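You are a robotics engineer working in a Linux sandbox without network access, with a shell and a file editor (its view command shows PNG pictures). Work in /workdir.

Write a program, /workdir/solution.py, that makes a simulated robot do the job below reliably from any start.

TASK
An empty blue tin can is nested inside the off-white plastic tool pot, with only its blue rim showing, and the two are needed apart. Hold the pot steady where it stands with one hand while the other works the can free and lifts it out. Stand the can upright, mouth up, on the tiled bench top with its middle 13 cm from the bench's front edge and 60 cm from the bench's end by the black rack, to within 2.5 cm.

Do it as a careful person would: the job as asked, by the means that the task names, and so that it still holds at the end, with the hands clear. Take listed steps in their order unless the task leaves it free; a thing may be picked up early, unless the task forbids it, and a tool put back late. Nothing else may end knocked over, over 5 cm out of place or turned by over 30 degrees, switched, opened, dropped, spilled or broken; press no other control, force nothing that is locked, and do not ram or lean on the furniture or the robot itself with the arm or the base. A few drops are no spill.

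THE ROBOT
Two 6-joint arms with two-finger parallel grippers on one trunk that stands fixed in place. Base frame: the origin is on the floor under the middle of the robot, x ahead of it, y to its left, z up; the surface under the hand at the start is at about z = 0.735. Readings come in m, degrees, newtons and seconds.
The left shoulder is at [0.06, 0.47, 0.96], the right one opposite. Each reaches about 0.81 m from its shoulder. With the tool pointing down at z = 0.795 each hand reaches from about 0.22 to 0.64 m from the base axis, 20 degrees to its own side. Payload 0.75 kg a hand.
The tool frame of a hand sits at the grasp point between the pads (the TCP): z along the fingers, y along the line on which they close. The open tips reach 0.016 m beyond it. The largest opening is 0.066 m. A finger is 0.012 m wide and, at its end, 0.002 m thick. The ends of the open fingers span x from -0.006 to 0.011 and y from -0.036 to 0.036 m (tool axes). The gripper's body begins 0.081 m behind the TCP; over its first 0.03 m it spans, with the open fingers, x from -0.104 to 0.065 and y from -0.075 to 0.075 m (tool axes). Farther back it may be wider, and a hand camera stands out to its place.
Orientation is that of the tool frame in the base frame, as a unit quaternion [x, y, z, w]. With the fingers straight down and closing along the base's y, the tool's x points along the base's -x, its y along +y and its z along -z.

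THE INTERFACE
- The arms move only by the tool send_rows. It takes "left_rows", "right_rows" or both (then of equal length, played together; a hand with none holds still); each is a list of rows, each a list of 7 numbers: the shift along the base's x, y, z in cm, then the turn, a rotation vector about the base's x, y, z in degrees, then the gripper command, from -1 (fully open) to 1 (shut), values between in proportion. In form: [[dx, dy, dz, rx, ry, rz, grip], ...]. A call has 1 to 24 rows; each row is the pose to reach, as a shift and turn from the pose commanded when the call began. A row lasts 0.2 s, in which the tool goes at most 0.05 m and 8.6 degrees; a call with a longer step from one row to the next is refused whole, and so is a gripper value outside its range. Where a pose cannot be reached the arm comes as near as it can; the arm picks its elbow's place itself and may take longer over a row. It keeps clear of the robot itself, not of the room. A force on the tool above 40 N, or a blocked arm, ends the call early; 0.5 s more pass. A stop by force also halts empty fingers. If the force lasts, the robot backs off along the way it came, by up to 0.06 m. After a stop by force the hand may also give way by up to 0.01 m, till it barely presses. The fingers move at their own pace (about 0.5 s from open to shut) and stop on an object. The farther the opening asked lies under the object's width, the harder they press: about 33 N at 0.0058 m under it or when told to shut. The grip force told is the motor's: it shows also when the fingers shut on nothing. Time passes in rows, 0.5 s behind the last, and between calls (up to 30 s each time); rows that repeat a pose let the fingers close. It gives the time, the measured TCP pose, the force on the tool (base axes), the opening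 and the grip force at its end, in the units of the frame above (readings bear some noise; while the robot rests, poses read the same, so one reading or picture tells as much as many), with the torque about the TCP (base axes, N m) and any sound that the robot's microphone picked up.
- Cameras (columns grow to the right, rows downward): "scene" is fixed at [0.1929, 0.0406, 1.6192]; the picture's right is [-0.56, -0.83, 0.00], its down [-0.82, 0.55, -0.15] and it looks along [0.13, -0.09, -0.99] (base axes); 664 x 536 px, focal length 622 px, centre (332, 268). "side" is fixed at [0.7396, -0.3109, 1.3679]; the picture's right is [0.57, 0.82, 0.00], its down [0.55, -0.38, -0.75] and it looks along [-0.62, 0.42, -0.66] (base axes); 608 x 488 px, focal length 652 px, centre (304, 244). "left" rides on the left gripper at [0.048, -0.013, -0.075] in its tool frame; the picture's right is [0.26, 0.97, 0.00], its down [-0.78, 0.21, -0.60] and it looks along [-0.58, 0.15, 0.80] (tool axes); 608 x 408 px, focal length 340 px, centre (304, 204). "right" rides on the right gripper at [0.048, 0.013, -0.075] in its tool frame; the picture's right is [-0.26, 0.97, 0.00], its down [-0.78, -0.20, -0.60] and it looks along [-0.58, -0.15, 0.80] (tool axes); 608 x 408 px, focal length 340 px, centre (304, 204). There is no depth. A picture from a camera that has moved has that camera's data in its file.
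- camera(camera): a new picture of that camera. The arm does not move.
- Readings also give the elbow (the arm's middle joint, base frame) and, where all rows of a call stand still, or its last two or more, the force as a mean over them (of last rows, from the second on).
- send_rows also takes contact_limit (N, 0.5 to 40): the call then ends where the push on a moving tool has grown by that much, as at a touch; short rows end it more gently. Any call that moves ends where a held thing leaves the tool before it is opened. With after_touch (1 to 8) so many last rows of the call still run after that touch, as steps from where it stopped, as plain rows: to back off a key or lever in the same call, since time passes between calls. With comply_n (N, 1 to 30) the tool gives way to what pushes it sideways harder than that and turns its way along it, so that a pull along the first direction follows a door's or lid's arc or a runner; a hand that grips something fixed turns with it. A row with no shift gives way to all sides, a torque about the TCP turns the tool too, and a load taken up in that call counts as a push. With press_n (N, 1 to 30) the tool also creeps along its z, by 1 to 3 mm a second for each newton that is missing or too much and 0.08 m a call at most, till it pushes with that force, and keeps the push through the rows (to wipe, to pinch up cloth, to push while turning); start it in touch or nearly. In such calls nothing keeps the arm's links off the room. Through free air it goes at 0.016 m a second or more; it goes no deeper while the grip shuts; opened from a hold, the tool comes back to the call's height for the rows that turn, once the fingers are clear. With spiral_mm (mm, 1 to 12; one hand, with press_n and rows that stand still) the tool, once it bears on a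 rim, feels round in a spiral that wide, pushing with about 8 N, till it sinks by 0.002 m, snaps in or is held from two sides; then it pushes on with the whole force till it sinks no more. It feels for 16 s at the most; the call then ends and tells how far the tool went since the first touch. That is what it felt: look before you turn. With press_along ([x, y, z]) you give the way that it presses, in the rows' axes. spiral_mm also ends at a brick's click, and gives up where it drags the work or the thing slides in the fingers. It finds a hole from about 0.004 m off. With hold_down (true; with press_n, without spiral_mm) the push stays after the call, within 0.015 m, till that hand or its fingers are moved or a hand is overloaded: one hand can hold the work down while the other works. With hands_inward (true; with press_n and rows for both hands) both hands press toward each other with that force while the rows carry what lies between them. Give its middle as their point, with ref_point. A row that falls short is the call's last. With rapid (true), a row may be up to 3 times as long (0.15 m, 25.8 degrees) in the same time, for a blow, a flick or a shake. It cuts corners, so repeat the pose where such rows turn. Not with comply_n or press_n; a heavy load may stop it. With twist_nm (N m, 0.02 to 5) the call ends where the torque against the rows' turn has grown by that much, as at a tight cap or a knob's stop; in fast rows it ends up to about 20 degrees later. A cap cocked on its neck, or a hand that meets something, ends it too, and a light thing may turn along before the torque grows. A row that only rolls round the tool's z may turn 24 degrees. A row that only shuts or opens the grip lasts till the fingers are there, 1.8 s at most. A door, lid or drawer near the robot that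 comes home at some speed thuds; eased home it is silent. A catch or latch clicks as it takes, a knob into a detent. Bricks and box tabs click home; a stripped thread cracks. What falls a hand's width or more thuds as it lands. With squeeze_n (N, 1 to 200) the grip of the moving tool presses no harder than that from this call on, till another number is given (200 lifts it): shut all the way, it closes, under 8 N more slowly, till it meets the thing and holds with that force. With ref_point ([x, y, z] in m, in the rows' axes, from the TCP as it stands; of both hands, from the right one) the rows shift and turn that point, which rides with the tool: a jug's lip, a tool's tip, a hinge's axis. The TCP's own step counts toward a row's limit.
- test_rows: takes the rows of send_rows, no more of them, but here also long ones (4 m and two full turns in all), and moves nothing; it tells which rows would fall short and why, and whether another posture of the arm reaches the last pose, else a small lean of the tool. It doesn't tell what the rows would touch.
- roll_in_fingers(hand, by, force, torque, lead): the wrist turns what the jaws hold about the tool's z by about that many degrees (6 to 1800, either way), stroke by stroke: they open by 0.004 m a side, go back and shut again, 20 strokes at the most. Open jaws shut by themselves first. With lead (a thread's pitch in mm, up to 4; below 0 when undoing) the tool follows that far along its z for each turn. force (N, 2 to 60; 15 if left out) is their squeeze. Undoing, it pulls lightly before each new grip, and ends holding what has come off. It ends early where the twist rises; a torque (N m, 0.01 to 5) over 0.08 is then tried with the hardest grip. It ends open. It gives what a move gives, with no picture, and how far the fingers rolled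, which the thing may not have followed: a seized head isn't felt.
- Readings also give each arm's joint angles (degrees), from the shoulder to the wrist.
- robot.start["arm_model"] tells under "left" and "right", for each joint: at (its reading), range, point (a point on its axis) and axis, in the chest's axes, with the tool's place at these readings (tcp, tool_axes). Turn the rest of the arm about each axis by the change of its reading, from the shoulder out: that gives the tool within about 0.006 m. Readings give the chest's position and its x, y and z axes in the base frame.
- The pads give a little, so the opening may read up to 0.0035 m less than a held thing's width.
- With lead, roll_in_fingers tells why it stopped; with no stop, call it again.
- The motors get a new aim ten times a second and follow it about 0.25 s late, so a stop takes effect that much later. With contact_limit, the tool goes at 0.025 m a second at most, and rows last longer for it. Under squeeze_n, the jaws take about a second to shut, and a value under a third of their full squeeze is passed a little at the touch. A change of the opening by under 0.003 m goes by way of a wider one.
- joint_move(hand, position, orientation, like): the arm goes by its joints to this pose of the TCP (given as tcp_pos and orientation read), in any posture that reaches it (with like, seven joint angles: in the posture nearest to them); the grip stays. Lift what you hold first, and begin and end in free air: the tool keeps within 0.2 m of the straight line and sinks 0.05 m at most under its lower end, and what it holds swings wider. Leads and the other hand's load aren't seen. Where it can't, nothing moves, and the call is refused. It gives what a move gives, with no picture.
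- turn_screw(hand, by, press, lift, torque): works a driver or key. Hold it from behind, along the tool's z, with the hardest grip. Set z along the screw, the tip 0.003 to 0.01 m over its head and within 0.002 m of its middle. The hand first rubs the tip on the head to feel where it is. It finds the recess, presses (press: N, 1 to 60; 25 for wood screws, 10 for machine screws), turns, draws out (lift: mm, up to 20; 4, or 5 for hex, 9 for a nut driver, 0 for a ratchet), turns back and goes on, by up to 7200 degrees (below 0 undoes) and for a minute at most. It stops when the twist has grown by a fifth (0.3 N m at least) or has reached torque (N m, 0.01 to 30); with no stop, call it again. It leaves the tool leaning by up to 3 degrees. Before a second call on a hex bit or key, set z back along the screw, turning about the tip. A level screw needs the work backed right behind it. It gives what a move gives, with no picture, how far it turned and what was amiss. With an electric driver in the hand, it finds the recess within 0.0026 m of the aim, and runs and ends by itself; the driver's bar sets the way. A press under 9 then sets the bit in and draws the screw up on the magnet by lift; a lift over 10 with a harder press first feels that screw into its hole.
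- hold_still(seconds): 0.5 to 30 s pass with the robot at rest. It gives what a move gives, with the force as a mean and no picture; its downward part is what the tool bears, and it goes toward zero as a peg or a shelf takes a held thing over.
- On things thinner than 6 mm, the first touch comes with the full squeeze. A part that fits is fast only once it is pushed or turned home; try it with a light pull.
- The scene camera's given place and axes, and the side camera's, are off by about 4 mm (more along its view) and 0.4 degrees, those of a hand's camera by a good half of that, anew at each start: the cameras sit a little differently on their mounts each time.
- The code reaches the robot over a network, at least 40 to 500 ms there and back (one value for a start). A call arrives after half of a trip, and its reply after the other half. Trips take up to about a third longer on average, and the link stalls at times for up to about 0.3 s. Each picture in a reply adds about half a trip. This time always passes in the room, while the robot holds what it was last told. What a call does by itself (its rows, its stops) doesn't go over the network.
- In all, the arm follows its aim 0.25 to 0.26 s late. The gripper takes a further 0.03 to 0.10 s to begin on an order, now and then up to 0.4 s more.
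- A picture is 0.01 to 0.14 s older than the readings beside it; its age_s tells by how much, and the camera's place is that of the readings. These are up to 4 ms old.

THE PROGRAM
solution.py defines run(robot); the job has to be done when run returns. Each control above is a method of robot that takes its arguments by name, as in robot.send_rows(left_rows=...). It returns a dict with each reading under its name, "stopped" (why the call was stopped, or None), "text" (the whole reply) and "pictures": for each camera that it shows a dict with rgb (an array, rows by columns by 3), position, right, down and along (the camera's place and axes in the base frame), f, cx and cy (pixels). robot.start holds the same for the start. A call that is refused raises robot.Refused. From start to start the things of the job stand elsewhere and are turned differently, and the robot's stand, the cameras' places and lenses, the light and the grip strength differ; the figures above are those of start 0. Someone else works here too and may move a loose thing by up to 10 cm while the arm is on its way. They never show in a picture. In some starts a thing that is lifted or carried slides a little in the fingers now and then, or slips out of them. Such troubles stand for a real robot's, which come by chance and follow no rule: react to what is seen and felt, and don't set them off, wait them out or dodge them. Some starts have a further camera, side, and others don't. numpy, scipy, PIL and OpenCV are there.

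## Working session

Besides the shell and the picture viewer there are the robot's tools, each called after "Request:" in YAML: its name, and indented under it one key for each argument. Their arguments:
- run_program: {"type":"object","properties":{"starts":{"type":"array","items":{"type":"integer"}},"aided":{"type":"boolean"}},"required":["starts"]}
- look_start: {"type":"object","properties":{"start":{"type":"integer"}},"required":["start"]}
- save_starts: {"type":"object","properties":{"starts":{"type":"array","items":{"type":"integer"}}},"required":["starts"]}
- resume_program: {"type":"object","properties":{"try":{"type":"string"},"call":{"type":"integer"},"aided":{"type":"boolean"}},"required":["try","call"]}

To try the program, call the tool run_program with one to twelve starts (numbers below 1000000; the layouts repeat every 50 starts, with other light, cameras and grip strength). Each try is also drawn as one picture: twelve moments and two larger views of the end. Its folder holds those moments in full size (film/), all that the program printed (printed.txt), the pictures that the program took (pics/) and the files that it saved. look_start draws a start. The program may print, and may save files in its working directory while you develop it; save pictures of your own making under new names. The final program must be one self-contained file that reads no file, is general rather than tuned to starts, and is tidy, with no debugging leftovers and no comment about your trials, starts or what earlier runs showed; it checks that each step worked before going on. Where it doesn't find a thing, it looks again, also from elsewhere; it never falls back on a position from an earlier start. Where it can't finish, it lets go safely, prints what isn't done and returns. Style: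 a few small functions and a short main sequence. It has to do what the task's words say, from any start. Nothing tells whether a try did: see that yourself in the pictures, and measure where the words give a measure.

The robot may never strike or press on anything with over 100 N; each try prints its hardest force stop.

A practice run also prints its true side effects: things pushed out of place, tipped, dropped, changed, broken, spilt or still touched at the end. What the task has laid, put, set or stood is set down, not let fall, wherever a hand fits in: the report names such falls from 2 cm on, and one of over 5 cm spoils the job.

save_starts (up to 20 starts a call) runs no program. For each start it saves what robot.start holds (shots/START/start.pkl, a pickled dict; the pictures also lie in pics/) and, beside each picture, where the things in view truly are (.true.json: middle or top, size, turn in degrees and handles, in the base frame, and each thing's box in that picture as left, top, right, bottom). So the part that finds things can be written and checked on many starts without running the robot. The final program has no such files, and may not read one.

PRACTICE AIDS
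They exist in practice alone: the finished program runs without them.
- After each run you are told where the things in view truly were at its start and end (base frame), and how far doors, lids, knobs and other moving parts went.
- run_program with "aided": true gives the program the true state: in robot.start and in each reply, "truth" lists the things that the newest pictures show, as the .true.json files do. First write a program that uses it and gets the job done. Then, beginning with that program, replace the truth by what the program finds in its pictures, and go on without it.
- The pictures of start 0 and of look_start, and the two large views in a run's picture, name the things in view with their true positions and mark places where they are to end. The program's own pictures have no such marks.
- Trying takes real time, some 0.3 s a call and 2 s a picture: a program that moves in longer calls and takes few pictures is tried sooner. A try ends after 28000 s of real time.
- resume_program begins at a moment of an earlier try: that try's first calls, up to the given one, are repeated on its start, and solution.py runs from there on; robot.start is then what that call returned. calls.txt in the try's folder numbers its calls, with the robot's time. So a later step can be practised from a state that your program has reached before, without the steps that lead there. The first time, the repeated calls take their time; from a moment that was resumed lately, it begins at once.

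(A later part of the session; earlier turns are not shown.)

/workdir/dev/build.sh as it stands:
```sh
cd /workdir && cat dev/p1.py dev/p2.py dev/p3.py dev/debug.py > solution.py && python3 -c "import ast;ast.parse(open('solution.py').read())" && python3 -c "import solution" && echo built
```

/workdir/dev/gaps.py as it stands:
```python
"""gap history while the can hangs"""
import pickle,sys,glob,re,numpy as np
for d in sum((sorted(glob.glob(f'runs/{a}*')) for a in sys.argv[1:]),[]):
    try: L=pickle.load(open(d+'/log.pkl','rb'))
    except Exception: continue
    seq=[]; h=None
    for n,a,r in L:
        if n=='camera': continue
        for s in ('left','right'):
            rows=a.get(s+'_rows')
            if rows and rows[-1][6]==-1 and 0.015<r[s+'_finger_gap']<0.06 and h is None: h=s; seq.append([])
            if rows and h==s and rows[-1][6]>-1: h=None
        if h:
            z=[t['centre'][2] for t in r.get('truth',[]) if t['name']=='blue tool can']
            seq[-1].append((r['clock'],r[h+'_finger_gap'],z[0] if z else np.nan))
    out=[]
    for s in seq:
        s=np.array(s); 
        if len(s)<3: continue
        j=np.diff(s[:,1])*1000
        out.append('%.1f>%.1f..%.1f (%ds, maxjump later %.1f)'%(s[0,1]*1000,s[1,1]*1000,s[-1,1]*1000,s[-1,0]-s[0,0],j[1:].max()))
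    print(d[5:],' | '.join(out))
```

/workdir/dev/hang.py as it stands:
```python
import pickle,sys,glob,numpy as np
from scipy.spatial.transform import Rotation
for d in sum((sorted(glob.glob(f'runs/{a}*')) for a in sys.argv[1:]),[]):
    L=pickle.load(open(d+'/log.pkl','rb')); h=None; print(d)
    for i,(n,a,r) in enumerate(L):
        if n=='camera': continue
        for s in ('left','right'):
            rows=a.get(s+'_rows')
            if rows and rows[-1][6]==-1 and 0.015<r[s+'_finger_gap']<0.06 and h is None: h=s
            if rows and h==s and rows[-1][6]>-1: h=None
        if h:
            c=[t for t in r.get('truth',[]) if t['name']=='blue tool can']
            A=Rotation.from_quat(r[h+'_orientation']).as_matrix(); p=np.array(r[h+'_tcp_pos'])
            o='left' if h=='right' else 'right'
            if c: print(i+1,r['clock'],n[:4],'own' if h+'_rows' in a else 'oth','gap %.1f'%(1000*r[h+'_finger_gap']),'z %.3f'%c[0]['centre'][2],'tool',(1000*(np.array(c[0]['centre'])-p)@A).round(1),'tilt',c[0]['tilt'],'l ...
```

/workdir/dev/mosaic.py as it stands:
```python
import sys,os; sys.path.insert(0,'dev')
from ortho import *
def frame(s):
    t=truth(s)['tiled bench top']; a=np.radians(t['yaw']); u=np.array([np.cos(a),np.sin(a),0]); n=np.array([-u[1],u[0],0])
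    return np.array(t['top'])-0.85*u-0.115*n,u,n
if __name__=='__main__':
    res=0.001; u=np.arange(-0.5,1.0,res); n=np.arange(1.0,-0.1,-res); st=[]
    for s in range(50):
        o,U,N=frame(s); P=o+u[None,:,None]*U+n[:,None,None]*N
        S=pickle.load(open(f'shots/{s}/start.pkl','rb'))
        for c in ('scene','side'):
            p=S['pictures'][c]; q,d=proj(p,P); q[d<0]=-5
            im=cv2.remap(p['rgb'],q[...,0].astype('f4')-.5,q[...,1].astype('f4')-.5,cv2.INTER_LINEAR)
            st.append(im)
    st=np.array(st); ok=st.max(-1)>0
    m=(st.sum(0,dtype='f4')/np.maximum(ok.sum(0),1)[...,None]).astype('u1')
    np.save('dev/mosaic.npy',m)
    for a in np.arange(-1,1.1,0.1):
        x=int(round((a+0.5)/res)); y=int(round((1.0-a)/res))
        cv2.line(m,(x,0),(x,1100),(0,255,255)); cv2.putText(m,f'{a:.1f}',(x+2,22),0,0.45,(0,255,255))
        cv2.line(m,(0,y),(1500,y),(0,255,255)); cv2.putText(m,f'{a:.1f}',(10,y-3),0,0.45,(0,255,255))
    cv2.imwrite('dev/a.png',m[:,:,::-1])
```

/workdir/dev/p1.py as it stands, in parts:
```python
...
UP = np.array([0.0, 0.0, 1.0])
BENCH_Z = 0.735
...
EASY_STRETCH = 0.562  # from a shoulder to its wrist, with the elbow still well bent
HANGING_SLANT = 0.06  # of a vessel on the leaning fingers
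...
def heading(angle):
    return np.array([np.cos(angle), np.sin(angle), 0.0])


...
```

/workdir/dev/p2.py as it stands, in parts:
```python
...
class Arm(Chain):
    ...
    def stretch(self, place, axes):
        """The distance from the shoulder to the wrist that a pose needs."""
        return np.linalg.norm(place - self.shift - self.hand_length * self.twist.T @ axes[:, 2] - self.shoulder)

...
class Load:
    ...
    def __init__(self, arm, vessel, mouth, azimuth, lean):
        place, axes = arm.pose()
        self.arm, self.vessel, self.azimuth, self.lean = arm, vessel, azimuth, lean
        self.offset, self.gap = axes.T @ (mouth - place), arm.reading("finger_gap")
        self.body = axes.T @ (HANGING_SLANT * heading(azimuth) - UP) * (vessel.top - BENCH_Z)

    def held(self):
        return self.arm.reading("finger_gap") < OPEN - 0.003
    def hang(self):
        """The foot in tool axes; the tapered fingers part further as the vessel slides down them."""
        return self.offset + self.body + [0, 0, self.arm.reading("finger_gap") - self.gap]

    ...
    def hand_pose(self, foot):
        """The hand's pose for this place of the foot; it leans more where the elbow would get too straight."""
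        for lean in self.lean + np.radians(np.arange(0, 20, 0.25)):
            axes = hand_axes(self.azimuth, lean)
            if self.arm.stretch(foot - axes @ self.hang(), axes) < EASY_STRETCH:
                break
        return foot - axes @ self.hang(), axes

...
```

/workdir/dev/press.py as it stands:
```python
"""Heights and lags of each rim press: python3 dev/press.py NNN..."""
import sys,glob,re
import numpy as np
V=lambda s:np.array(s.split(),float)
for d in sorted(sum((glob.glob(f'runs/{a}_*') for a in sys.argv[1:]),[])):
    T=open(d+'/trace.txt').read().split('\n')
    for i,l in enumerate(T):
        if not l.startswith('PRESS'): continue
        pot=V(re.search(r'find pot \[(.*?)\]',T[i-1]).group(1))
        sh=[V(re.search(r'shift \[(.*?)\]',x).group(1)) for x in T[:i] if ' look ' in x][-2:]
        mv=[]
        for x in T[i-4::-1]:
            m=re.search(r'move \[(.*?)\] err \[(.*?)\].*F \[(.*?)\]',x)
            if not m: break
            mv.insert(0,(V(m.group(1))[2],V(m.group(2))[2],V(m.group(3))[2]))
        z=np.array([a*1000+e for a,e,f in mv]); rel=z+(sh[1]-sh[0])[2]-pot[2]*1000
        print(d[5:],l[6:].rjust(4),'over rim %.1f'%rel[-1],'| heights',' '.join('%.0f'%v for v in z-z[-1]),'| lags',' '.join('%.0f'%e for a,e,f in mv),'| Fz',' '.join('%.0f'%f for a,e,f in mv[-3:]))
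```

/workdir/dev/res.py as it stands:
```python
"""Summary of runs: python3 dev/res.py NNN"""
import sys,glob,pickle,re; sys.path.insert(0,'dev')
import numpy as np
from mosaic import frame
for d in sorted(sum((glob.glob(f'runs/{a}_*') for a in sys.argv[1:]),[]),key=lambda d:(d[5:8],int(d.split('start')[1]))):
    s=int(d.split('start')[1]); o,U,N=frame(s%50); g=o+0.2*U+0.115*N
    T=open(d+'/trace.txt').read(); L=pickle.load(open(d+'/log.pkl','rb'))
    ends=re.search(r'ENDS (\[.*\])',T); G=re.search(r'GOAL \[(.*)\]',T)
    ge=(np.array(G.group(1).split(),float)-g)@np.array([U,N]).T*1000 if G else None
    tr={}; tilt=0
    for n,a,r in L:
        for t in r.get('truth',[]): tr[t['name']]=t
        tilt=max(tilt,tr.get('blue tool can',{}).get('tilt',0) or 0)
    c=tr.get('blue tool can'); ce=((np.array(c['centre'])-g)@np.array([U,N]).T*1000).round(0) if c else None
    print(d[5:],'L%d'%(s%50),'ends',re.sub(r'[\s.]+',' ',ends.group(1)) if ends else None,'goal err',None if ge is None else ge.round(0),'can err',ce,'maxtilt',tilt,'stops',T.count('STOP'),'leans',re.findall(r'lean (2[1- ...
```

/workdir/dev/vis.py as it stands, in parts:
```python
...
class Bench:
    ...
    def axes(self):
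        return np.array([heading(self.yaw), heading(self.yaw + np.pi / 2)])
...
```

Request:
run_program:
  starts: [610,460,459,494,482,477,456,495,303,331,213,335]
  aided: true

```text
start 610: the program ran to its end; ended at 304 s after 138 calls; force stops 0; side effects: none; picture: runs/041_start610/film.png
truly, at the start (base frame, m): white tool pot middle [0.621, -0.211, 0.798], turned -45.0 degrees; blue tool can middle [0.624, -0.214, 0.794], turned -45.0 degrees; tiled bench top top [0.849, -0.424, 0.735], turned -45.0 degrees; green carrier bag middle [0.616, 0.173, 0.762]; brown scrap board middle [0.615, 0.205, 0.746], turned -70.0 degrees; yellow scrap board middle [0.686, 0.16, 0.758], turned -13.0 degrees; key scrap board middle [0.686, 0.127, 0.746], turned -35.0 degrees
truly, at the end (base frame, m): white tool pot middle [0.628, -0.209, 0.798], turned -45.0 degrees; blue tool can middle [0.396, 0.035, 0.79], turned -31.0 degrees; white woven sack middle [0.656, 0.564, 0.846], turned -45.0 degrees
truly, parts that move: long nose pliers handle turns from 0 (shut) to 32 (open) degrees: 0 at the start, 0 to 0 on the way, 0 at the end
Done

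start 460: the program ran to its end; ended at 222 s after 117 calls; force stops 0; side effects: none; picture: runs/041_start460/film.png
truly, at the start (base frame, m): white tool pot middle [0.621, -0.211, 0.798], turned -45.0 degrees; blue tool can middle [0.624, -0.214, 0.794], turned -45.0 degrees; tiled bench top top [0.849, -0.424, 0.735], turned -45.0 degrees; green carrier bag middle [0.616, 0.173, 0.762]; brown scrap board middle [0.615, 0.205, 0.746], turned -70.0 degrees; yellow scrap board middle [0.686, 0.16, 0.758], turned -13.0 degrees; key scrap board middle [0.686, 0.127, 0.746], turned -35.0 degrees
truly, at the end (base frame, m): white tool pot middle [0.627, -0.207, 0.798], turned -46.0 degrees; blue tool can middle [0.395, 0.032, 0.79], turned -30.0 degrees; white woven sack middle [0.656, 0.564, 0.846], turned -45.0 degrees
Done

start 459: the program ran to its end; ended at 320 s after 153 calls; force stops 0; side effects: none; picture: runs/041_start459/film.png
truly, at the start (base frame, m): white tool pot middle [0.634, -0.224, 0.798], turned -45.0 degrees; blue tool can middle [0.638, -0.228, 0.794], turned -45.0 degrees; tiled bench top top [0.849, -0.424, 0.735], turned -45.0 degrees; green carrier bag middle [0.616, 0.173, 0.762]; brown scrap board middle [0.615, 0.205, 0.746], turned -70.0 degrees; key scrap board middle [0.686, 0.127, 0.746], turned -35.0 degrees; yellow scrap board middle [0.686, 0.16, 0.758], turned -13.0 degrees
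truly, at the end (base frame, m): white tool pot middle [0.631, -0.235, 0.798], turned -49.0 degrees; blue tool can middle [0.396, 0.04, 0.79], turned -33.0 degrees; white woven sack middle [0.656, 0.564, 0.846], turned -45.0 degrees
truly, parts that move: cooker less key slides from 0 (shut) to 1 (open) mm: -0 at the start, -0 to -0 on the way, -0 at the end; black clip jaw turns from 0 (shut) to 28 (open) degrees: -0 at the start, -0 to -0 on the way, -0 at the end; long nose pliers handle turns from 0 (shut) to 32 (open) degrees: 0 at the start, 0 to 0 on the way, 0 at the end
Done

start 494: the program ran to its end; ended at 224 s after 122 calls; force stops 0; side effects: none; picture: runs/041_start494/film.png
truly, at the start (base frame, m): white tool pot middle [0.649, -0.168, 0.798], turned -45.0 degrees; blue tool can middle [0.653, -0.172, 0.794], turned -45.0 degrees; tiled bench top top [0.849, -0.354, 0.735], turned -45.0 degrees; green carrier bag middle [0.616, 0.244, 0.762]; brown scrap board middle [0.615, 0.276, 0.746], turned -70.0 degrees; key scrap board middle [0.686, 0.198, 0.746], turned -35.0 degrees; yellow scrap board middle [0.686, 0.231, 0.758], turned -13.0 degrees
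truly, at the end (base frame, m): white tool pot middle [0.644, -0.172, 0.798], turned -43.0 degrees; blue tool can middle [0.394, 0.105, 0.79], turned -30.0 degrees; tiled bench top top [0.849, -0.354, 0.735], turned -45.0 degrees
truly, parts that move: power strip switch turns from -12 (shut) to 12 (open) degrees: 12 at the start, 12 to 12 on the way, 12 at the end
Done

start 482: the program ran to its end; ended at 257 s after 133 calls; force stops 0; side effects: none; picture: runs/041_start482/film.png
truly, at the start (base frame, m): white tool pot middle [0.646, -0.235, 0.798], turned -45.0 degrees; blue tool can middle [0.649, -0.239, 0.794], turned -45.0 degrees; tiled bench top top [0.849, -0.424, 0.735], turned -45.0 degrees; green carrier bag middle [0.616, 0.173, 0.762]; brown scrap board middle [0.615, 0.205, 0.746], turned -70.0 degrees; yellow scrap board middle [0.686, 0.16, 0.758], turned -13.0 degrees; key scrap board middle [0.686, 0.127, 0.746], turned -35.0 degrees
truly, at the end (base frame, m): white tool pot middle [0.649, -0.235, 0.798], turned -44.0 degrees; blue tool can middle [0.391, 0.032, 0.79], turned -33.0 degrees; white woven sack middle [0.656, 0.564, 0.846], turned -45.0 degrees
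truly, parts that move: long nose pliers handle turns from 0 (shut) to 32 (open) degrees: 0 at the start, 0 to 0 on the way, 0 at the end
Done

start 477: the program ran to its end; ended at 233 s after 120 calls; force stops 0; side effects: none; picture: runs/041_start477/film.png
truly, at the start (base frame, m): white tool pot middle [0.604, -0.194, 0.798], turned -45.0 degrees; blue tool can middle [0.607, -0.197, 0.794], turned -45.0 degrees; tiled bench top top [0.849, -0.424, 0.735], turned -45.0 degrees; green carrier bag middle [0.616, 0.173, 0.762]; brown scrap board middle [0.615, 0.205, 0.746], turned -70.0 degrees; key scrap board middle [0.686, 0.127, 0.746], turned -35.0 degrees; yellow scrap board middle [0.686, 0.16, 0.758], turned -13.0 degrees
truly, at the end (base frame, m): white tool pot middle [0.612, -0.194, 0.798], turned -46.0 degrees; blue tool can middle [0.395, 0.032, 0.79], turned -32.0 degrees; white woven sack middle [0.656, 0.564, 0.846], turned -45.0 degrees
Done

start 456: the program ran to its end; ended at 279 s after 135 calls; force stops 0; side effects: none; picture: runs/041_start456/film.png
truly, at the start (base frame, m): white tool pot middle [0.602, -0.192, 0.798], turned -45.0 degrees; blue tool can middle [0.606, -0.196, 0.794], turned -45.0 degrees; tiled bench top top [0.813, -0.389, 0.735], turned -45.0 degrees; green carrier bag middle [0.581, 0.209, 0.762]; brown scrap board middle [0.58, 0.24, 0.746], turned -70.0 degrees; yellow scrap board middle [0.651, 0.195, 0.758], turned -13.0 degrees; key scrap board middle [0.651, 0.163, 0.746], turned -35.0 degrees
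truly, at the end (base frame, m): white tool pot middle [0.607, -0.191, 0.798], turned -46.0 degrees; blue tool can middle [0.355, 0.068, 0.79], turned -30.0 degrees; tiled bench top top [0.813, -0.389, 0.735], turned -45.0 degrees; white woven sack middle [0.621, 0.6, 0.846], turned -45.0 degrees
truly, parts that move: power strip switch turns from -12 (shut) to 12 (open) degrees: 12 at the start, 12 to 12 on the way, 12 at the end; black clip jaw turns from 0 (shut) to 28 (open) degrees: -0 at the start, -0 to -0 on the way, -0 at the end; long nose pliers handle turns from 0 (shut) to 32 (open) degrees: 0 at the start, 0 to 0 on the way, 0 at the end
Done

start 495: the program ran to its end; ended at 242 s after 127 calls; force stops 0; side effects: none; picture: runs/041_start495/film.png
truly, at the start (base frame, m): white tool pot middle [0.643, -0.233, 0.798], turned -45.0 degrees; blue tool can middle [0.647, -0.237, 0.794], turned -45.0 degrees; tiled bench top top [0.849, -0.424, 0.735], turned -45.0 degrees
truly, at the end (base frame, m): white tool pot middle [0.652, -0.225, 0.798], turned -36.0 degrees; blue tool can middle [0.396, 0.035, 0.79], turned -24.0 degrees; white woven sack middle [0.656, 0.564, 0.846], turned -45.0 degrees
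truly, parts that move: red clip jaw turns from 0 (shut) to 28 (open) degrees: -0 at the start, -0 to -0 on the way, -0 at the end; black clip jaw turns from 0 (shut) to 28 (open) degrees: -0 at the start, -0 to -0 on the way, -0 at the end; long nose pliers handle turns from 0 (shut) to 32 (open) degrees: 0 at the start, 0 to 0 on the way, 0 at the end
Done

start 303: the program ran to its end; ended at 221 s after 121 calls; force stops 0; side effects: none; picture: runs/041_start303/film.png
truly, at the start (base frame, m): white tool pot middle [0.613, -0.132, 0.798], turned -45.0 degrees; blue tool can middle [0.617, -0.136, 0.794], turned -45.0 degrees; tiled bench top top [0.849, -0.353, 0.735], turned -45.0 degrees; green carrier bag middle [0.616, 0.244, 0.762]; brown scrap board middle [0.615, 0.276, 0.746], turned -70.0 degrees; key scrap board middle [0.686, 0.198, 0.746], turned -35.0 degrees; yellow scrap board middle [0.686, 0.231, 0.758], turned -13.0 degrees
truly, at the end (base frame, m): white tool pot middle [0.618, -0.136, 0.798], turned -47.0 degrees; blue tool can middle [0.392, 0.102, 0.79], turned -30.0 degrees; white woven sack middle [0.656, 0.635, 0.846], turned -45.0 degrees
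Done

start 331: the program ran to its end; ended at 154 s after 75 calls; force stops 0; side effects: none; picture: runs/041_start331/film.png
truly, at the start (base frame, m): white tool pot middle [0.475, -0.062, 0.798], turned -45.0 degrees; blue tool can middle [0.479, -0.066, 0.794], turned -45.0 degrees; tiled bench top top [0.849, -0.354, 0.735], turned -45.0 degrees; green carrier bag middle [0.616, 0.244, 0.762]; brown scrap board middle [0.615, 0.276, 0.746], turned -70.0 degrees
truly, at the end (base frame, m): white tool pot middle [0.477, -0.064, 0.798], turned -45.0 degrees; blue tool can middle [0.395, 0.107, 0.79], turned -35.0 degrees; white woven sack middle [0.656, 0.635, 0.846], turned -45.0 degrees
Done

start 213: the program ran to its end; ended at 132 s after 67 calls; force stops 0; side effects: none; picture: runs/041_start213/film.png
truly, at the start (base frame, m): white tool pot middle [0.464, -0.074, 0.798], turned -45.0 degrees; blue tool can middle [0.467, -0.077, 0.794], turned -45.0 degrees; tiled bench top top [0.849, -0.354, 0.735], turned -45.0 degrees; green carrier bag middle [0.616, 0.244, 0.762]; brown scrap board middle [0.615, 0.276, 0.746], turned -70.0 degrees
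truly, at the end (base frame, m): white tool pot middle [0.466, -0.076, 0.798], turned -44.0 degrees; blue tool can middle [0.394, 0.106, 0.79], turned -39.0 degrees
Done

start 335: the program ran to its end; ended at 131 s after 69 calls; force stops 0; side effects: none; picture: runs/041_start335/film.png
truly, at the start (base frame, m): white tool pot middle [0.557, 0.02, 0.798], turned -45.0 degrees; blue tool can middle [0.561, 0.016, 0.794], turned -45.0 degrees; tiled bench top top [0.849, -0.354, 0.735], turned -45.0 degrees; green carrier bag middle [0.616, 0.244, 0.762]; brown scrap board middle [0.615, 0.276, 0.746], turned -70.0 degrees; yellow scrap board middle [0.686, 0.231, 0.758], turned -13.0 degrees; key scrap board middle [0.686, 0.198, 0.746], turned -35.0 degrees; stored circuit board middle [0.745, 0.401, 0.755], turned -48.0 degrees
truly, at the end (base frame, m): white tool pot middle [0.559, 0.025, 0.798], turned -43.0 degrees; blue tool can middle [0.387, 0.112, 0.79], turned -33.0 degrees
truly, parts that move: long nose pliers handle turns from 0 (shut) to 32 (open) degrees: 0 at the start, 0 to 0 on the way, 0 at the end
RUBS 0.029372011510723106
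Done
```

```bash
cd /workdir; python3 dev/press.py 041; python3 dev/res.py 041 | sed 's/ends \[[^]]*\]//; s/held.*//'; python3 dev/gaps.py 041; grep -B22 -A8 RUBS runs/041_start335/trace.txt | cut -c1-215; python3 dev/hang.py 041_start335
```

```text
041_start213  1.0 over rim 15.1 | heights 5 0 -0 -0 -0 0 | lags 2 -2 6 10 14 18 | Fz 12 11 15
041_start303  1.5 over rim 5.3 | heights 12 5 2 0 0 | lags -0 0 2 4 8 | Fz 4 5 8
041_start331 -4.0 over rim 9.2 | heights 8 4 0 0 0 | lags -2 2 3 7 11 | Fz 6 7 10
041_start331 -1.0 over rim 8.6 | heights 1 5 8 5 0 0 0 | lags -11 -3 -0 5 4 8 12 | Fz 7 8 8
041_start335  1.0 over rim 7.4 | heights 12 6 0 0 0 | lags 0 2 0 4 8 | Fz 6 8 8
041_start456  2.5 over rim 11.2 | heights 6 0 0 0 | lags -2 1 4 8 | Fz 6 3 7
041_start456 -3.5 over rim 11.6 | heights 12 8 4 0 -0 0 | lags -0 -0 4 4 8 12 | Fz 5 6 8
041_start456 -2.5 over rim 11.0 | heights 10 11 5 14 6 2 2 -1 -1 0 | lags -2 3 -2 6 -2 2 6 7 12 16 | Fz 4 12 12
041_start459  4.0 over rim 10.1 | heights 6 5 4 6 0 0 0 | lags -3 -4 -5 -3 -1 3 7 | Fz -14 -6 1
041_start459  3.5 over rim 9.1 | heights 7 12 7 13 9 6 5 0 0 0 | lags -6 4 -2 5 1 5 8 8 12 16 | Fz 2 -0 -0
041_start459  3.5 over rim 9.6 | heights 12 10 9 15 9 5 1 0 0 | lags 0 2 1 7 1 5 5 8 12 | Fz 2 2 3
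041_start459  3.5 over rim 9.4 | heights 5 10 11 5 11 5 2 0 0 | lags -7 2 3 -3 3 4 6 8 12 | Fz 1 4 4
041_start460  0.0 over rim 13.9 | heights 5 1 1 0 | lags -0 3 7 10 | Fz 8 10 10
041_start477 -1.0 over rim 7.7 | heights 17 3 0 12 1 0 0 0 | lags 6 -8 -10 2 -2 1 5 9 | Fz 10 8 11
041_start482  3.5 over rim 9.0 | heights 9 0 -0 0 0 | lags -1 -2 2 6 10 | Fz 5 11 14
041_start482 -3.0 over rim 9.2 | heights 0 3 6 0 0 0 | lags -11 -4 -2 1 4 8 | Fz 4 12 10
041_start482  0.5 over rim 8.9 | heights 11 11 0 0 0 | lags -1 3 -0 4 8 | Fz 5 12 6
041_start494  0.5 over rim 10.7 | heights 8 4 0 0 0 | lags -1 4 4 8 12 | Fz 4 2 1
041_start495  2.5 over rim 7.9 | heights 12 9 0 1 0 0 | lags 3 -1 -2 3 6 10 | Fz 7 5 5
041_start495  1.0 over rim 7.5 | heights 10 6 -1 -0 0 | lags -2 -2 -0 4 8 | Fz -7 -6 2
041_start610 -4.0 over rim 11.1 | heights 13 1 2 8 8 0 -0 0 | lags 6 -6 -6 0 9 5 9 13 | Fz 4 10 12
041_start610 -2.5 over rim 11.1 | heights 8 6 0 5 0 -1 0 | lags -4 -2 0 9 8 11 16 | Fz 8 5 12
041_start610 -2.0 over rim 10.6 | heights 10 10 5 6 2 0 0 | lags -2 1 4 10 9 11 15 | Fz 10 3 3
041_start213 L13  goal err [-12.  12.] can err [3. 4.] maxtilt 9 stops 0 leans ['23'] 
041_start303 L3  goal err [12.  2.] can err [ 4. -1.] maxtilt 11 stops 0 leans ['30', '31', '32'] 
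041_start331 L31  goal err [-2.  1.] can err [3. 5.] maxtilt 10 stops 0 leans ['23'] 
041_start335 L35  goal err [7. 3.] can err [-6.  3.] maxtilt 8 stops 0 leans ['32'] 
041_start456 L6  goal err [20.  6.] can err [ 3. -1.] maxtilt 4 stops 0 leans ['23', '23', '23'] 
041_start459 L9  goal err [-7.  9.] can err [2. 8.] maxtilt 7 stops 0 leans ['23', '23', '23'] 
041_start460 L10  goal err [9. 7.] can err [7. 1.] maxtilt 9 stops 0 leans ['23', '23', '23'] 
041_start477 L27  goal err [4. 2.] can err [7. 1.] maxtilt 7 stops 0 leans ['23', '23', '23'] 
041_start482 L32  goal err [ 5. 11.] can err [ 4. -1.] maxtilt 6 stops 0 leans ['26', '23', '23'] 
041_start494 L44  goal err [-3.  5.] can err [4. 3.] maxtilt 12 stops 0 leans ['32', '29', '32'] 
041_start495 L45  goal err [7. 7.] can err [5. 4.] maxtilt 7 stops 0 leans ['24', '23', '23'] 
041_start610 L10  goal err [ -5. -16.] can err [5. 4.] maxtilt 8 stops 0 leans ['23', '23', '23'] 
041_start213 30.0>30.4..32.0 (40s, maxjump later 0.4)
041_start303 33.5>37.5..38.0 (16s, maxjump later 0.3) | 35.0>39.5..40.0 (45s, maxjump later 0.3) | 35.5>55.5..60.2 (18s, maxjump later 4.2)
041_start331 28.1>30.1..31.3 (44s, maxjump later 0.2)
041_start335 33.3>35.1..56.2 (45s, maxjump later 21.1)
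041_start456 32.5>32.5..32.9 (15s, maxjump later 0.4) | 37.1>37.1..38.1 (46s, maxjump later 0.4) | 46.5>56.3..56.7 (19s, maxjump later 0.4)
041_start459 26.2>28.6..29.3 (20s, maxjump later 0.2) | 29.0>29.3..30.7 (46s, maxjump later 0.2) | 36.2>37.0..37.4 (21s, maxjump later 0.4)
041_start460 26.9>27.2..28.2 (18s, maxjump later 0.3) | 27.7>28.6..32.0 (42s, maxjump later 0.9) | 39.0>53.4..57.8 (18s, maxjump later 4.1)
041_start477 27.7>28.6..29.4 (17s, maxjump later 0.5) | 32.5>34.8..36.4 (46s, maxjump later 0.2) | 43.2>57.0..57.3 (16s, maxjump later 0.2)
041_start482 35.3>35.6..36.4 (21s, maxjump later 0.4) | 32.4>33.8..34.9 (43s, maxjump later 0.4) | 42.8>56.2..57.2 (19s, maxjump later 0.7)
041_start494 32.4>33.6..34.0 (15s, maxjump later 0.2) | 32.5>36.6..37.9 (43s, maxjump later 0.2) | 34.7>34.8..34.8 (16s, maxjump later 0.0)
041_start495 25.0>30.0..31.0 (21s, maxjump later 0.5) | 25.5>28.0..30.0 (46s, maxjump later 0.3) | 38.0>56.0..59.0 (19s, maxjump later 2.5)
041_start610 32.4>32.4..33.6 (21s, maxjump later 0.3) | 32.9>35.0..36.2 (50s, maxjump later 0.3) | 44.2>57.1..57.6 (20s, maxjump later 0.3)
 32 t55 L jump [0.5589 0.0353 0.9697] err [-0.5  3.3 10.5] q [ 37.1  47.6   0.   36.6  13.7  66.4 152.9] lean 32
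 33 t55 L look True q 0.99 27592 twist [-2.  -0.4  0.8] shift [6.2 1.9 9.4]
     mouth 0.031 [0.5683 0.0166 0.8453] score 0.88
 33 t55 L find can [0.5683 0.0166 0.8453] score 0.88 moved [-0.6 -0.1 -0.3]
 34 t60 L move [0.5658 0.0213 0.9064] err [-2.9 -1.1 -6.4] [ 0.2  0.5 -0.1] F [-18.7  15.3   1.2] gap 0.066 | pot [0.557, 0.02, 0.798] y-45.0 t0; can [0.561, 0.016, 0.794] y-45.0 t0;
 35 t60 L look True q 1.00 23925 twist [-2.  -0.5  0.9] shift [ 7.2 -1.6  9.6]
     mouth 0.031 [0.5678 0.0156 0.8474] score 0.97
 35 t60 L find can [0.5678 0.0156 0.8474] score 0.97 moved [-0.5 -1.   2. ]
 36 t60 L look True q 1.00 23992 twist [-2.  -0.6  0.9] shift [ 6.9 -1.6  9.4]
     mouth 0.0435 [0.5641 0.0192 0.8602] score 0.83
 36 t60 L find pot [0.5641 0.0192 0.8602] score 0.83 moved [-3.7  3.6  0.2]
 37 t64 L set_gap 0.005 at [0.5643 0.0157 0.8997] F [ 7.1 -5.7  4.1] gap 0.0055 | pot [0.557, 0.02, 0.798] y-45.0 t0; can [0.561, 0.016, 0.794] y-45.0 t0;
 38 t66 L move [0.5688 0.0119 0.8724] err [ 0.4 -0.1 -0.2] [0.1 0.2 0.2] F [-21.5  18.6   0.9] gap 0.0055 | pot [0.557, 0.02, 0.798] y-45.0 t0; can [0.561, 0.016, 0.794] y-45.0 t0;
 39 t68 L move [0.5725 0.0051 0.8414] err [0.  1.2 0.5] [0.2 0.3 0.2] F [-23.   18.5   2.9] gap 0.0055 | pot [0.557, 0.02, 0.798] y-45.0 t0; can [0.561, 0.016, 0.794] y-45.0 t0;
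 40 t75 L set_gap 0.066 at [0.5741 0.0062 0.8506] F [-7.8  6.9  4.3] gap 0.0333 | pot [0.558, 0.019, 0.798] y-45.0 t0; can [0.561, 0.013, 0.794] y-45.0 t0;
 41 t75 L look True q 1.00 17756 twist [-2.7 -0.2  0.8] shift [ 8.  -0.3  8.1]
     mouth 0.031 [0.5694 0.0138 0.8466] score 0.55
     held [-0.3 -3.8  0.6]
     drift 1.4
 42 t78 L move [0.5697 0.0236 0.8656] err [-4.2 -3.7 -9.9] [ 0.2  0.5 -0.6] F [ 23.3 -20.8  -3.7] gap 0.0351 | pot [0.557, 0.021, 0.799] y-44.0 t2; can [0.558, 0.02, 0.799] y-44.0 t7;
     drift 3.5
 43 t80 L move [0.5681 0.0267 0.8939] err [  0.    4.8 -12.6] [0.9 1.3 0.1] F [  1.1  -2.2 -10.8] gap 0.0562 | pot [0.559, 0.024, 0.798] y-44.0 t0; can [0.563, 0.025, 0.811] y-38.0 t1;
RUBS 0.029372011510723106
 44 t82 L move [0.5659 0.037  0.911 ] err [0.9 0.  1.2] [-0.1 -0.3  0.1] F [12.9 -9.3 -8.6] gap 0.0562 | pot [0.559, 0.024, 0.798] y-44.0 t0; can [0.562, 0.031, 0.842] y-38.0 t1;
     drift 0.7
 45 t84 L move [0.564  0.0407 0.9404] err [-2.3  0.2 -5.2] [ 0.8  0.5 -0.3] F [10.1 -7.9 -8.5] gap 0.0562 | pot [0.559, 0.024, 0.798] y-44.0 t0; can [0.557, 0.033, 0.865] y-39.0 t1;
     drift 0.6
 46 t87 L move [0.5581 0.0515 1.0136] err [0.1 1.  4.9] [-0.3 -0.7 -0.1] F [ 17.4 -12.7  -1.5] gap 0.0562 | pot [0.559, 0.024, 0.798] y-43.0 t0; can [0.558, 0.04, 0.95] y-38.0 t8;
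 47 t89 R move [ 0.5194 -0.0026  0.8801] err [ 0.5 -2.  -3.3] [-0.   0.4  0.1] F [  8.4  11.2 -10.2] gap 0.0 | pot [0.559, 0.025, 0.798] y-43.0 t0; can [0.558, 0.04, 0.951] y-38.0 t8;
 48 t92 R move [ 0.4717 -0.0292  0.953 ] err [-0.7 -1.6  1.4] [ 0.5  0.5 -0.3] F [11.7 14.  -5.8] gap 0.0 | pot [0.559, 0.025, 0.798] y-43.0 t0; can [0.558, 0.04, 0.953] y-38.0 t8;
 49 t93 R set_gap 0.066 at [ 0.471  -0.0305  0.9547] F [2.4 2.9 0.6] gap 0.066 | pot [0.559, 0.025, 0.798] y-43.0 t0; can [0.558, 0.04, 0.953] y-38.0 t8;
runs/041_start335
40 74.8 send own gap 33.3 z 0.794 tool [-30.3   3.4  36.9] tilt 0 lean 30.4 roll -0.4 holder z 0.8679
42 78.3 send own gap 35.1 z 0.799 tool [-28.8   0.3  39.1] tilt 7 lean 36.9 roll -0.8 holder z 0.869
43 80.4 send own gap 56.2 z 0.811 tool [-30.7   1.   54.5] tilt 1 lean 36.1 roll -0.5 holder z 0.8685
44 82.2 send own gap 56.2 z 0.842 tool [-30.4   1.6  54.5] tilt 1 lean 35.7 roll -1.4 holder z 0.8684
45 84.1 send own gap 56.2 z 0.865 tool [-29.2   1.8  55.5] tilt 1 lean 35.8 roll -1.0 holder z 0.8684
46 87.2 send own gap 56.2 z 0.950 tool [-28.2   0.7  55.5] tilt 8 lean 40.9 roll -1.6 holder z 0.8684
47 89.2 send oth gap 56.2 z 0.951 tool [-28.4   1.4  55.7] tilt 8 lean 40.9 roll -1.8 holder z 0.877
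48 91.7 send oth gap 56.2 z 0.953 tool [-28.    1.6  54.9] tilt 8 lean 41.1 roll -1.7 holder z 0.9546
49 93.4 send oth gap 56.2 z 0.953 tool [-28.3   1.8  55.4] tilt 8 lean 41.1 roll -1.8 holder z 0.9549
50 96.3 join oth gap 56.2 z 0.955 tool [-27.6   0.9  55.5] tilt 8 lean 41.3 roll -1.8 holder z 1.0909
51 99.4 send own gap 56.2 z 0.949 tool [-28.7   3.6  55.6] tilt 4 lean 29.8 roll -1.2 holder z 1.0915
52 102.9 send own gap 56.2 z 0.829 tool [-28.    3.4  56.7] tilt 4 lean 29.8 roll -1.1 holder z 1.0916
53 105.9 send own gap 56.2 z 0.822 tool [-27.9   2.7  57. ] tilt 3 lean 30.1 roll -1.3 holder z 1.0915
55 109.4 send own gap 56.2 z 0.811 tool [-27.6   2.6  57.2] tilt 4 lean 29.8 roll -0.6 holder z 1.0917
56 110.9 send own gap 56.2 z 0.806 tool [-28.1   2.6  57.7] tilt 4 lean 29.7 roll -0.5 holder z 1.0918
57 112.3 send own gap 56.2 z 0.803 tool [-27.9   3.   57.3] tilt 4 lean 29.7 roll 0.1 holder z 1.0919
58 113.8 send own gap 56.2 z 0.799 tool [-27.7   2.1  57.4] tilt 4 lean 29.9 roll -0.1 holder z 1.0922
59 115.3 send own gap 56.2 z 0.796 tool [-28.2   2.6  57.2] tilt 4 lean 29.6 roll -0.4 holder z 1.0923
60 116.7 send own gap 56.2 z 0.792 tool [-28.1   2.   57.1] tilt 3 lean 30.0 roll -0.5 holder z 1.0924
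61 118.2 send own gap 56.2 z 0.792 tool [-29.4   2.6  56.7] tilt 4 lean 30.7 roll -0.0 holder z 1.0925
62 120.0 send own gap 56.2 z 0.792 tool [-29.9   2.3  56.1] tilt 4 lean 31.2 roll -0.1 holder z 1.0926
```

```bash
cd /workdir; mkdir -p dev/v041; cp dev/p1.py dev/p2.py dev/p3.py dev/v041/; python3 - <<'E'
p='dev/p2.py'; s=open(p).read()
s=s.replace("""        self.body = axes.T @ (HANGING_SLANT * heading(azimuth) - UP) * (vessel.top - BENCH_Z)
""","""        self.body = axes.T @ (HANGING_SLANT * heading(azimuth) - UP) * (vessel.top - BENCH_Z)
        self.most_stretch = max(EASY_STRETCH, arm.stretch(place, axes))
""")
s=s.replace("self.arm.stretch(foot - axes @ self.hang(), axes) < EASY_STRETCH:","self.arm.stretch(foot - axes @ self.hang(), axes) < self.most_stretch:")
open(p,'w').write(s)
E
sh dev/build.sh; grep -n most_stretch solution.py
```

```text
built
492:        self.most_stretch = max(EASY_STRETCH, arm.stretch(place, axes))
519:            if self.arm.stretch(foot - axes @ self.hang(), axes) < self.most_stretch:
```

Request:
run_program:
  starts: [335,35,135,435,485,379,29,479,318,328,303,494]
  aided: true

```text
start 335: the program ran to its end; ended at 135 s after 71 calls; force stops 1, the hardest at 40 N; side effects: none; picture: runs/042_start335/film.png
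truly, at the start (base frame, m): white tool pot middle [0.557, 0.02, 0.798], turned -45.0 degrees; blue tool can middle [0.561, 0.016, 0.794], turned -45.0 degrees; tiled bench top top [0.849, -0.354, 0.735], turned -45.0 degrees; green carrier bag middle [0.616, 0.244, 0.762]; brown scrap board middle [0.615, 0.276, 0.746], turned -70.0 degrees; yellow scrap board middle [0.686, 0.231, 0.758], turned -13.0 degrees; key scrap board middle [0.686, 0.198, 0.746], turned -35.0 degrees; stored circuit board middle [0.745, 0.401, 0.755], turned -48.0 degrees
truly, at the end (base frame, m): white tool pot middle [0.562, 0.019, 0.798], turned -48.0 degrees; blue tool can middle [0.399, 0.097, 0.79], turned -36.0 degrees
RUBS 0.017517794494732564
Done

start 35: the program ran to its end; ended at 185 s after 90 calls; force stops 2, the hardest at 40 N; side effects: none; picture: runs/042_start35/film.png
truly, at the start (base frame, m): white tool pot middle [0.557, 0.02, 0.798], turned -45.0 degrees; blue tool can middle [0.561, 0.016, 0.794], turned -45.0 degrees; tiled bench top top [0.849, -0.354, 0.735], turned -45.0 degrees; green carrier bag middle [0.616, 0.244, 0.762]; brown scrap board middle [0.615, 0.276, 0.746], turned -70.0 degrees; yellow scrap board middle [0.686, 0.231, 0.758], turned -13.0 degrees; key scrap board middle [0.686, 0.198, 0.746], turned -35.0 degrees
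truly, at the end (base frame, m): white tool pot middle [0.564, 0.022, 0.798], turned -50.0 degrees; blue tool can middle [0.394, 0.103, 0.79], turned -39.0 degrees
RUBS 0.017479556420874176
RUBS 0.016870870186971643
RUBS 0.018145790283722762
Done

start 135: the program ran to its end; ended at 159 s after 88 calls; force stops 3, the hardest at 40 N; side effects: none; picture: runs/042_start135/film.png
truly, at the start (base frame, m): white tool pot middle [0.557, 0.02, 0.798], turned -45.0 degrees; blue tool can middle [0.561, 0.016, 0.794], turned -45.0 degrees; tiled bench top top [0.849, -0.354, 0.735], turned -45.0 degrees; green carrier bag middle [0.616, 0.244, 0.762]; brown scrap board middle [0.615, 0.276, 0.746], turned -70.0 degrees; yellow scrap board middle [0.686, 0.231, 0.758], turned -13.0 degrees; key scrap board middle [0.686, 0.198, 0.746], turned -35.0 degrees
truly, at the end (base frame, m): white tool pot middle [0.565, 0.02, 0.798], turned -40.0 degrees; blue tool can middle [0.396, 0.098, 0.79], turned -37.0 degrees; tiled bench top top [0.849, -0.354, 0.735], turned -45.0 degrees; white woven sack middle [0.656, 0.635, 0.846], turned -45.0 degrees
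truly, parts that move: long nose pliers handle turns from 0 (shut) to 32 (open) degrees: 0 at the start, 0 to 0 on the way, 0 at the end; cooker power key slides from 0 (shut) to 2 (open) mm: -0 at the start, -0 to -0 on the way, -0 at the end; cooker more key slides from 0 (shut) to 1 (open) mm: -0 at the start, -0 to -0 on the way, -0 at the end; cooker fry key slides from 0 (shut) to 1 (open) mm: -0 at the start, -0 to -0 on the way, -0 at the end; cooker timer key slides from 0 (shut) to 1 (open) mm: -0 at the start, -0 to -0 on the way, -0 at the end
RUBS 0.015796104414126266
Done

start 435: the program ran to its end; ended at 355 s after 197 calls; force stops 5, the hardest at 40 N; side effects: tool can is still touched; picture: runs/042_start435/film.png
truly, at the start (base frame, m): white tool pot middle [0.557, 0.02, 0.798], turned -45.0 degrees; blue tool can middle [0.561, 0.016, 0.794], turned -45.0 degrees; tiled bench top top [0.849, -0.354, 0.735], turned -45.0 degrees; green carrier bag middle [0.616, 0.244, 0.762]; brown scrap board middle [0.615, 0.276, 0.746], turned -70.0 degrees
truly, at the end (base frame, m): white tool pot middle [0.575, 0.015, 0.798], turned -47.0 degrees; blue tool can middle [0.341, 0.473, 1.046], turned -101.0 degrees; white woven sack middle [0.656, 0.635, 0.846], turned -45.0 degrees
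truly, parts that move: long nose pliers handle turns from 0 (shut) to 32 (open) degrees: 0 at the start, 0 to 0 on the way, 0 at the end
RUBS 0.016320682923632313
RUBS 0.020863715190241883
Setback: the can slipped off the fingers
RUBS 0.01627656378994191
Setback: the left arm was stopped: stopped in row 12 (left hand): the force on the tool passed its limit at 40
Setback: the can is not to be seen standing
Setback: the can is not to be seen standing
Setback: the can is not to be seen standing
Setback: the can is not to be seen standing
Setback: the can is not to be seen standing
Setback: the can is not to be seen standing
Not done: the can has not been stood at its place outside the pot.

start 485: the program ran to its end; ended at 150 s after 76 calls; force stops 2, the hardest at 40 N; side effects: none; picture: runs/042_start485/film.png
truly, at the start (base frame, m): white tool pot middle [0.557, 0.02, 0.798], turned -45.0 degrees; blue tool can middle [0.561, 0.016, 0.794], turned -45.0 degrees; tiled bench top top [0.849, -0.353, 0.735], turned -45.0 degrees; green carrier bag middle [0.616, 0.244, 0.762]; brown scrap board middle [0.615, 0.276, 0.746], turned -70.0 degrees; yellow scrap board middle [0.686, 0.231, 0.758], turned -13.0 degrees; key scrap board middle [0.686, 0.198, 0.746], turned -35.0 degrees
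truly, at the end (base frame, m): white tool pot middle [0.561, 0.022, 0.798], turned -45.0 degrees; blue tool can middle [0.394, 0.106, 0.79], turned -36.0 degrees; white woven sack middle [0.656, 0.635, 0.846], turned -45.0 degrees
truly, parts that move: long nose pliers handle turns from 0 (shut) to 32 (open) degrees: 0 at the start, 0 to 0 on the way, 0 at the end
RUBS 0.01826308564653767
Done

start 379: the program ran to its end; ended at 134 s after 75 calls; force stops 0; side effects: none; picture: runs/042_start379/film.png
truly, at the start (base frame, m): white tool pot middle [0.57, -0.038, 0.798], turned -45.0 degrees; blue tool can middle [0.573, -0.041, 0.794], turned -45.0 degrees; tiled bench top top [0.884, -0.389, 0.735], turned -45.0 degrees; green carrier bag middle [0.651, 0.209, 0.762]; brown scrap board middle [0.651, 0.241, 0.746], turned -70.0 degrees
truly, at the end (base frame, m): white tool pot middle [0.571, -0.039, 0.798], turned -44.0 degrees; blue tool can middle [0.427, 0.067, 0.79], turned -37.0 degrees
Done

start 29: the program ran to its end; ended at 135 s after 69 calls; force stops 0; side effects: none; picture: runs/042_start29/film.png
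truly, at the start (base frame, m): white tool pot middle [0.57, -0.038, 0.798], turned -45.0 degrees; blue tool can middle [0.573, -0.041, 0.794], turned -45.0 degrees; tiled bench top top [0.884, -0.389, 0.735], turned -45.0 degrees; green carrier bag middle [0.651, 0.209, 0.762]; brown scrap board middle [0.651, 0.241, 0.746], turned -70.0 degrees
truly, at the end (base frame, m): white tool pot middle [0.572, -0.039, 0.798], turned -43.0 degrees; blue tool can middle [0.423, 0.066, 0.79], turned -35.0 degrees
RUBS 0.0173723939244248
Done

start 479: the program ran to its end; ended at 124 s after 69 calls; force stops 0; side effects: none; picture: runs/042_start479/film.png
truly, at the start (base frame, m): white tool pot middle [0.57, -0.038, 0.798], turned -45.0 degrees; blue tool can middle [0.573, -0.042, 0.794], turned -45.0 degrees; tiled bench top top [0.884, -0.389, 0.735], turned -45.0 degrees; green carrier bag middle [0.651, 0.209, 0.762]; brown scrap board middle [0.651, 0.24, 0.746], turned -70.0 degrees; yellow scrap board middle [0.721, 0.195, 0.758], turned -13.0 degrees; key scrap board middle [0.721, 0.163, 0.746], turned -35.0 degrees
truly, at the end (base frame, m): white tool pot middle [0.571, -0.041, 0.798], turned -44.0 degrees; blue tool can middle [0.43, 0.07, 0.79], turned -36.0 degrees
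RUBS 0.015517188791051573
Done

start 318: the program ran to its end; ended at 155 s after 66 calls; force stops 0; side effects: none; picture: runs/042_start318/film.png
truly, at the start (base frame, m): white tool pot middle [0.522, -0.015, 0.798], turned -45.0 degrees; blue tool can middle [0.525, -0.019, 0.794], turned -45.0 degrees; tiled bench top top [0.813, -0.389, 0.735], turned -45.0 degrees; green carrier bag middle [0.58, 0.209, 0.762]; brown scrap board middle [0.58, 0.241, 0.746], turned -70.0 degrees; yellow scrap board middle [0.651, 0.195, 0.758], turned -13.0 degrees; key scrap board middle [0.65, 0.163, 0.746], turned -35.0 degrees
truly, at the end (base frame, m): white tool pot middle [0.523, -0.016, 0.798], turned -44.0 degrees; blue tool can middle [0.359, 0.074, 0.79], turned -38.0 degrees
truly, parts that move: long nose pliers handle turns from 0 (shut) to 32 (open) degrees: 0 at the start, 0 to 0 on the way, 0 at the end
Done

start 328: the program ran to its end; ended at 140 s after 76 calls; force stops 0; side effects: none; picture: runs/042_start328/film.png
truly, at the start (base frame, m): white tool pot middle [0.602, -0.121, 0.798], turned -45.0 degrees; blue tool can middle [0.605, -0.124, 0.794], turned -45.0 degrees; tiled bench top top [0.813, -0.318, 0.735], turned -45.0 degrees; green carrier bag middle [0.581, 0.279, 0.762]; brown scrap board middle [0.58, 0.311, 0.746], turned -70.0 degrees; key scrap board middle [0.651, 0.233, 0.746], turned -35.0 degrees; yellow scrap board middle [0.651, 0.266, 0.758], turned -13.0 degrees
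truly, at the end (base frame, m): white tool pot middle [0.603, -0.122, 0.798], turned -45.0 degrees; blue tool can middle [0.356, 0.14, 0.79], turned -26.0 degrees; tiled bench top top [0.813, -0.318, 0.735], turned -45.0 degrees; white woven sack middle [0.621, 0.67, 0.846], turned -45.0 degrees
truly, parts that move: long nose pliers handle turns from 0 (shut) to 32 (open) degrees: 0 at the start, 0 to 0 on the way, 0 at the end; red clip jaw turns from 0 (shut) to 28 (open) degrees: -0 at the start, -0 to -0 on the way, -0 at the end
Done

start 303: the program ran to its end; ended at 228 s after 125 calls; force stops 2, the hardest at 40 N; side effects: none; picture: runs/042_start303/film.png
truly, at the start (base frame, m): white tool pot middle [0.613, -0.132, 0.798], turned -45.0 degrees; blue tool can middle [0.617, -0.136, 0.794], turned -45.0 degrees; tiled bench top top [0.849, -0.353, 0.735], turned -45.0 degrees; green carrier bag middle [0.616, 0.244, 0.762]; brown scrap board middle [0.615, 0.276, 0.746], turned -70.0 degrees; key scrap board middle [0.686, 0.198, 0.746], turned -35.0 degrees; yellow scrap board middle [0.686, 0.231, 0.758], turned -13.0 degrees
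truly, at the end (base frame, m): white tool pot middle [0.609, -0.137, 0.798], turned -42.0 degrees; blue tool can middle [0.395, 0.105, 0.79], turned -31.0 degrees; white woven sack middle [0.656, 0.635, 0.846], turned -45.0 degrees
Done

start 494: the program ran to its end; ended at 223 s after 122 calls; force stops 0; side effects: none; picture: runs/042_start494/film.png
truly, at the start (base frame, m): white tool pot middle [0.649, -0.168, 0.798], turned -45.0 degrees; blue tool can middle [0.653, -0.172, 0.794], turned -45.0 degrees; tiled bench top top [0.849, -0.354, 0.735], turned -45.0 degrees; green carrier bag middle [0.616, 0.244, 0.762]; brown scrap board middle [0.615, 0.276, 0.746], turned -70.0 degrees; key scrap board middle [0.686, 0.198, 0.746], turned -35.0 degrees; yellow scrap board middle [0.686, 0.231, 0.758], turned -13.0 degrees
truly, at the end (base frame, m): white tool pot middle [0.654, -0.168, 0.798], turned -42.0 degrees; blue tool can middle [0.389, 0.099, 0.79], turned -31.0 degrees; tiled bench top top [0.849, -0.354, 0.735], turned -45.0 degrees
truly, parts that move: power strip switch turns from -12 (shut) to 12 (open) degrees: 12 at the start, 12 to 12 on the way, 12 at the end
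Done
```

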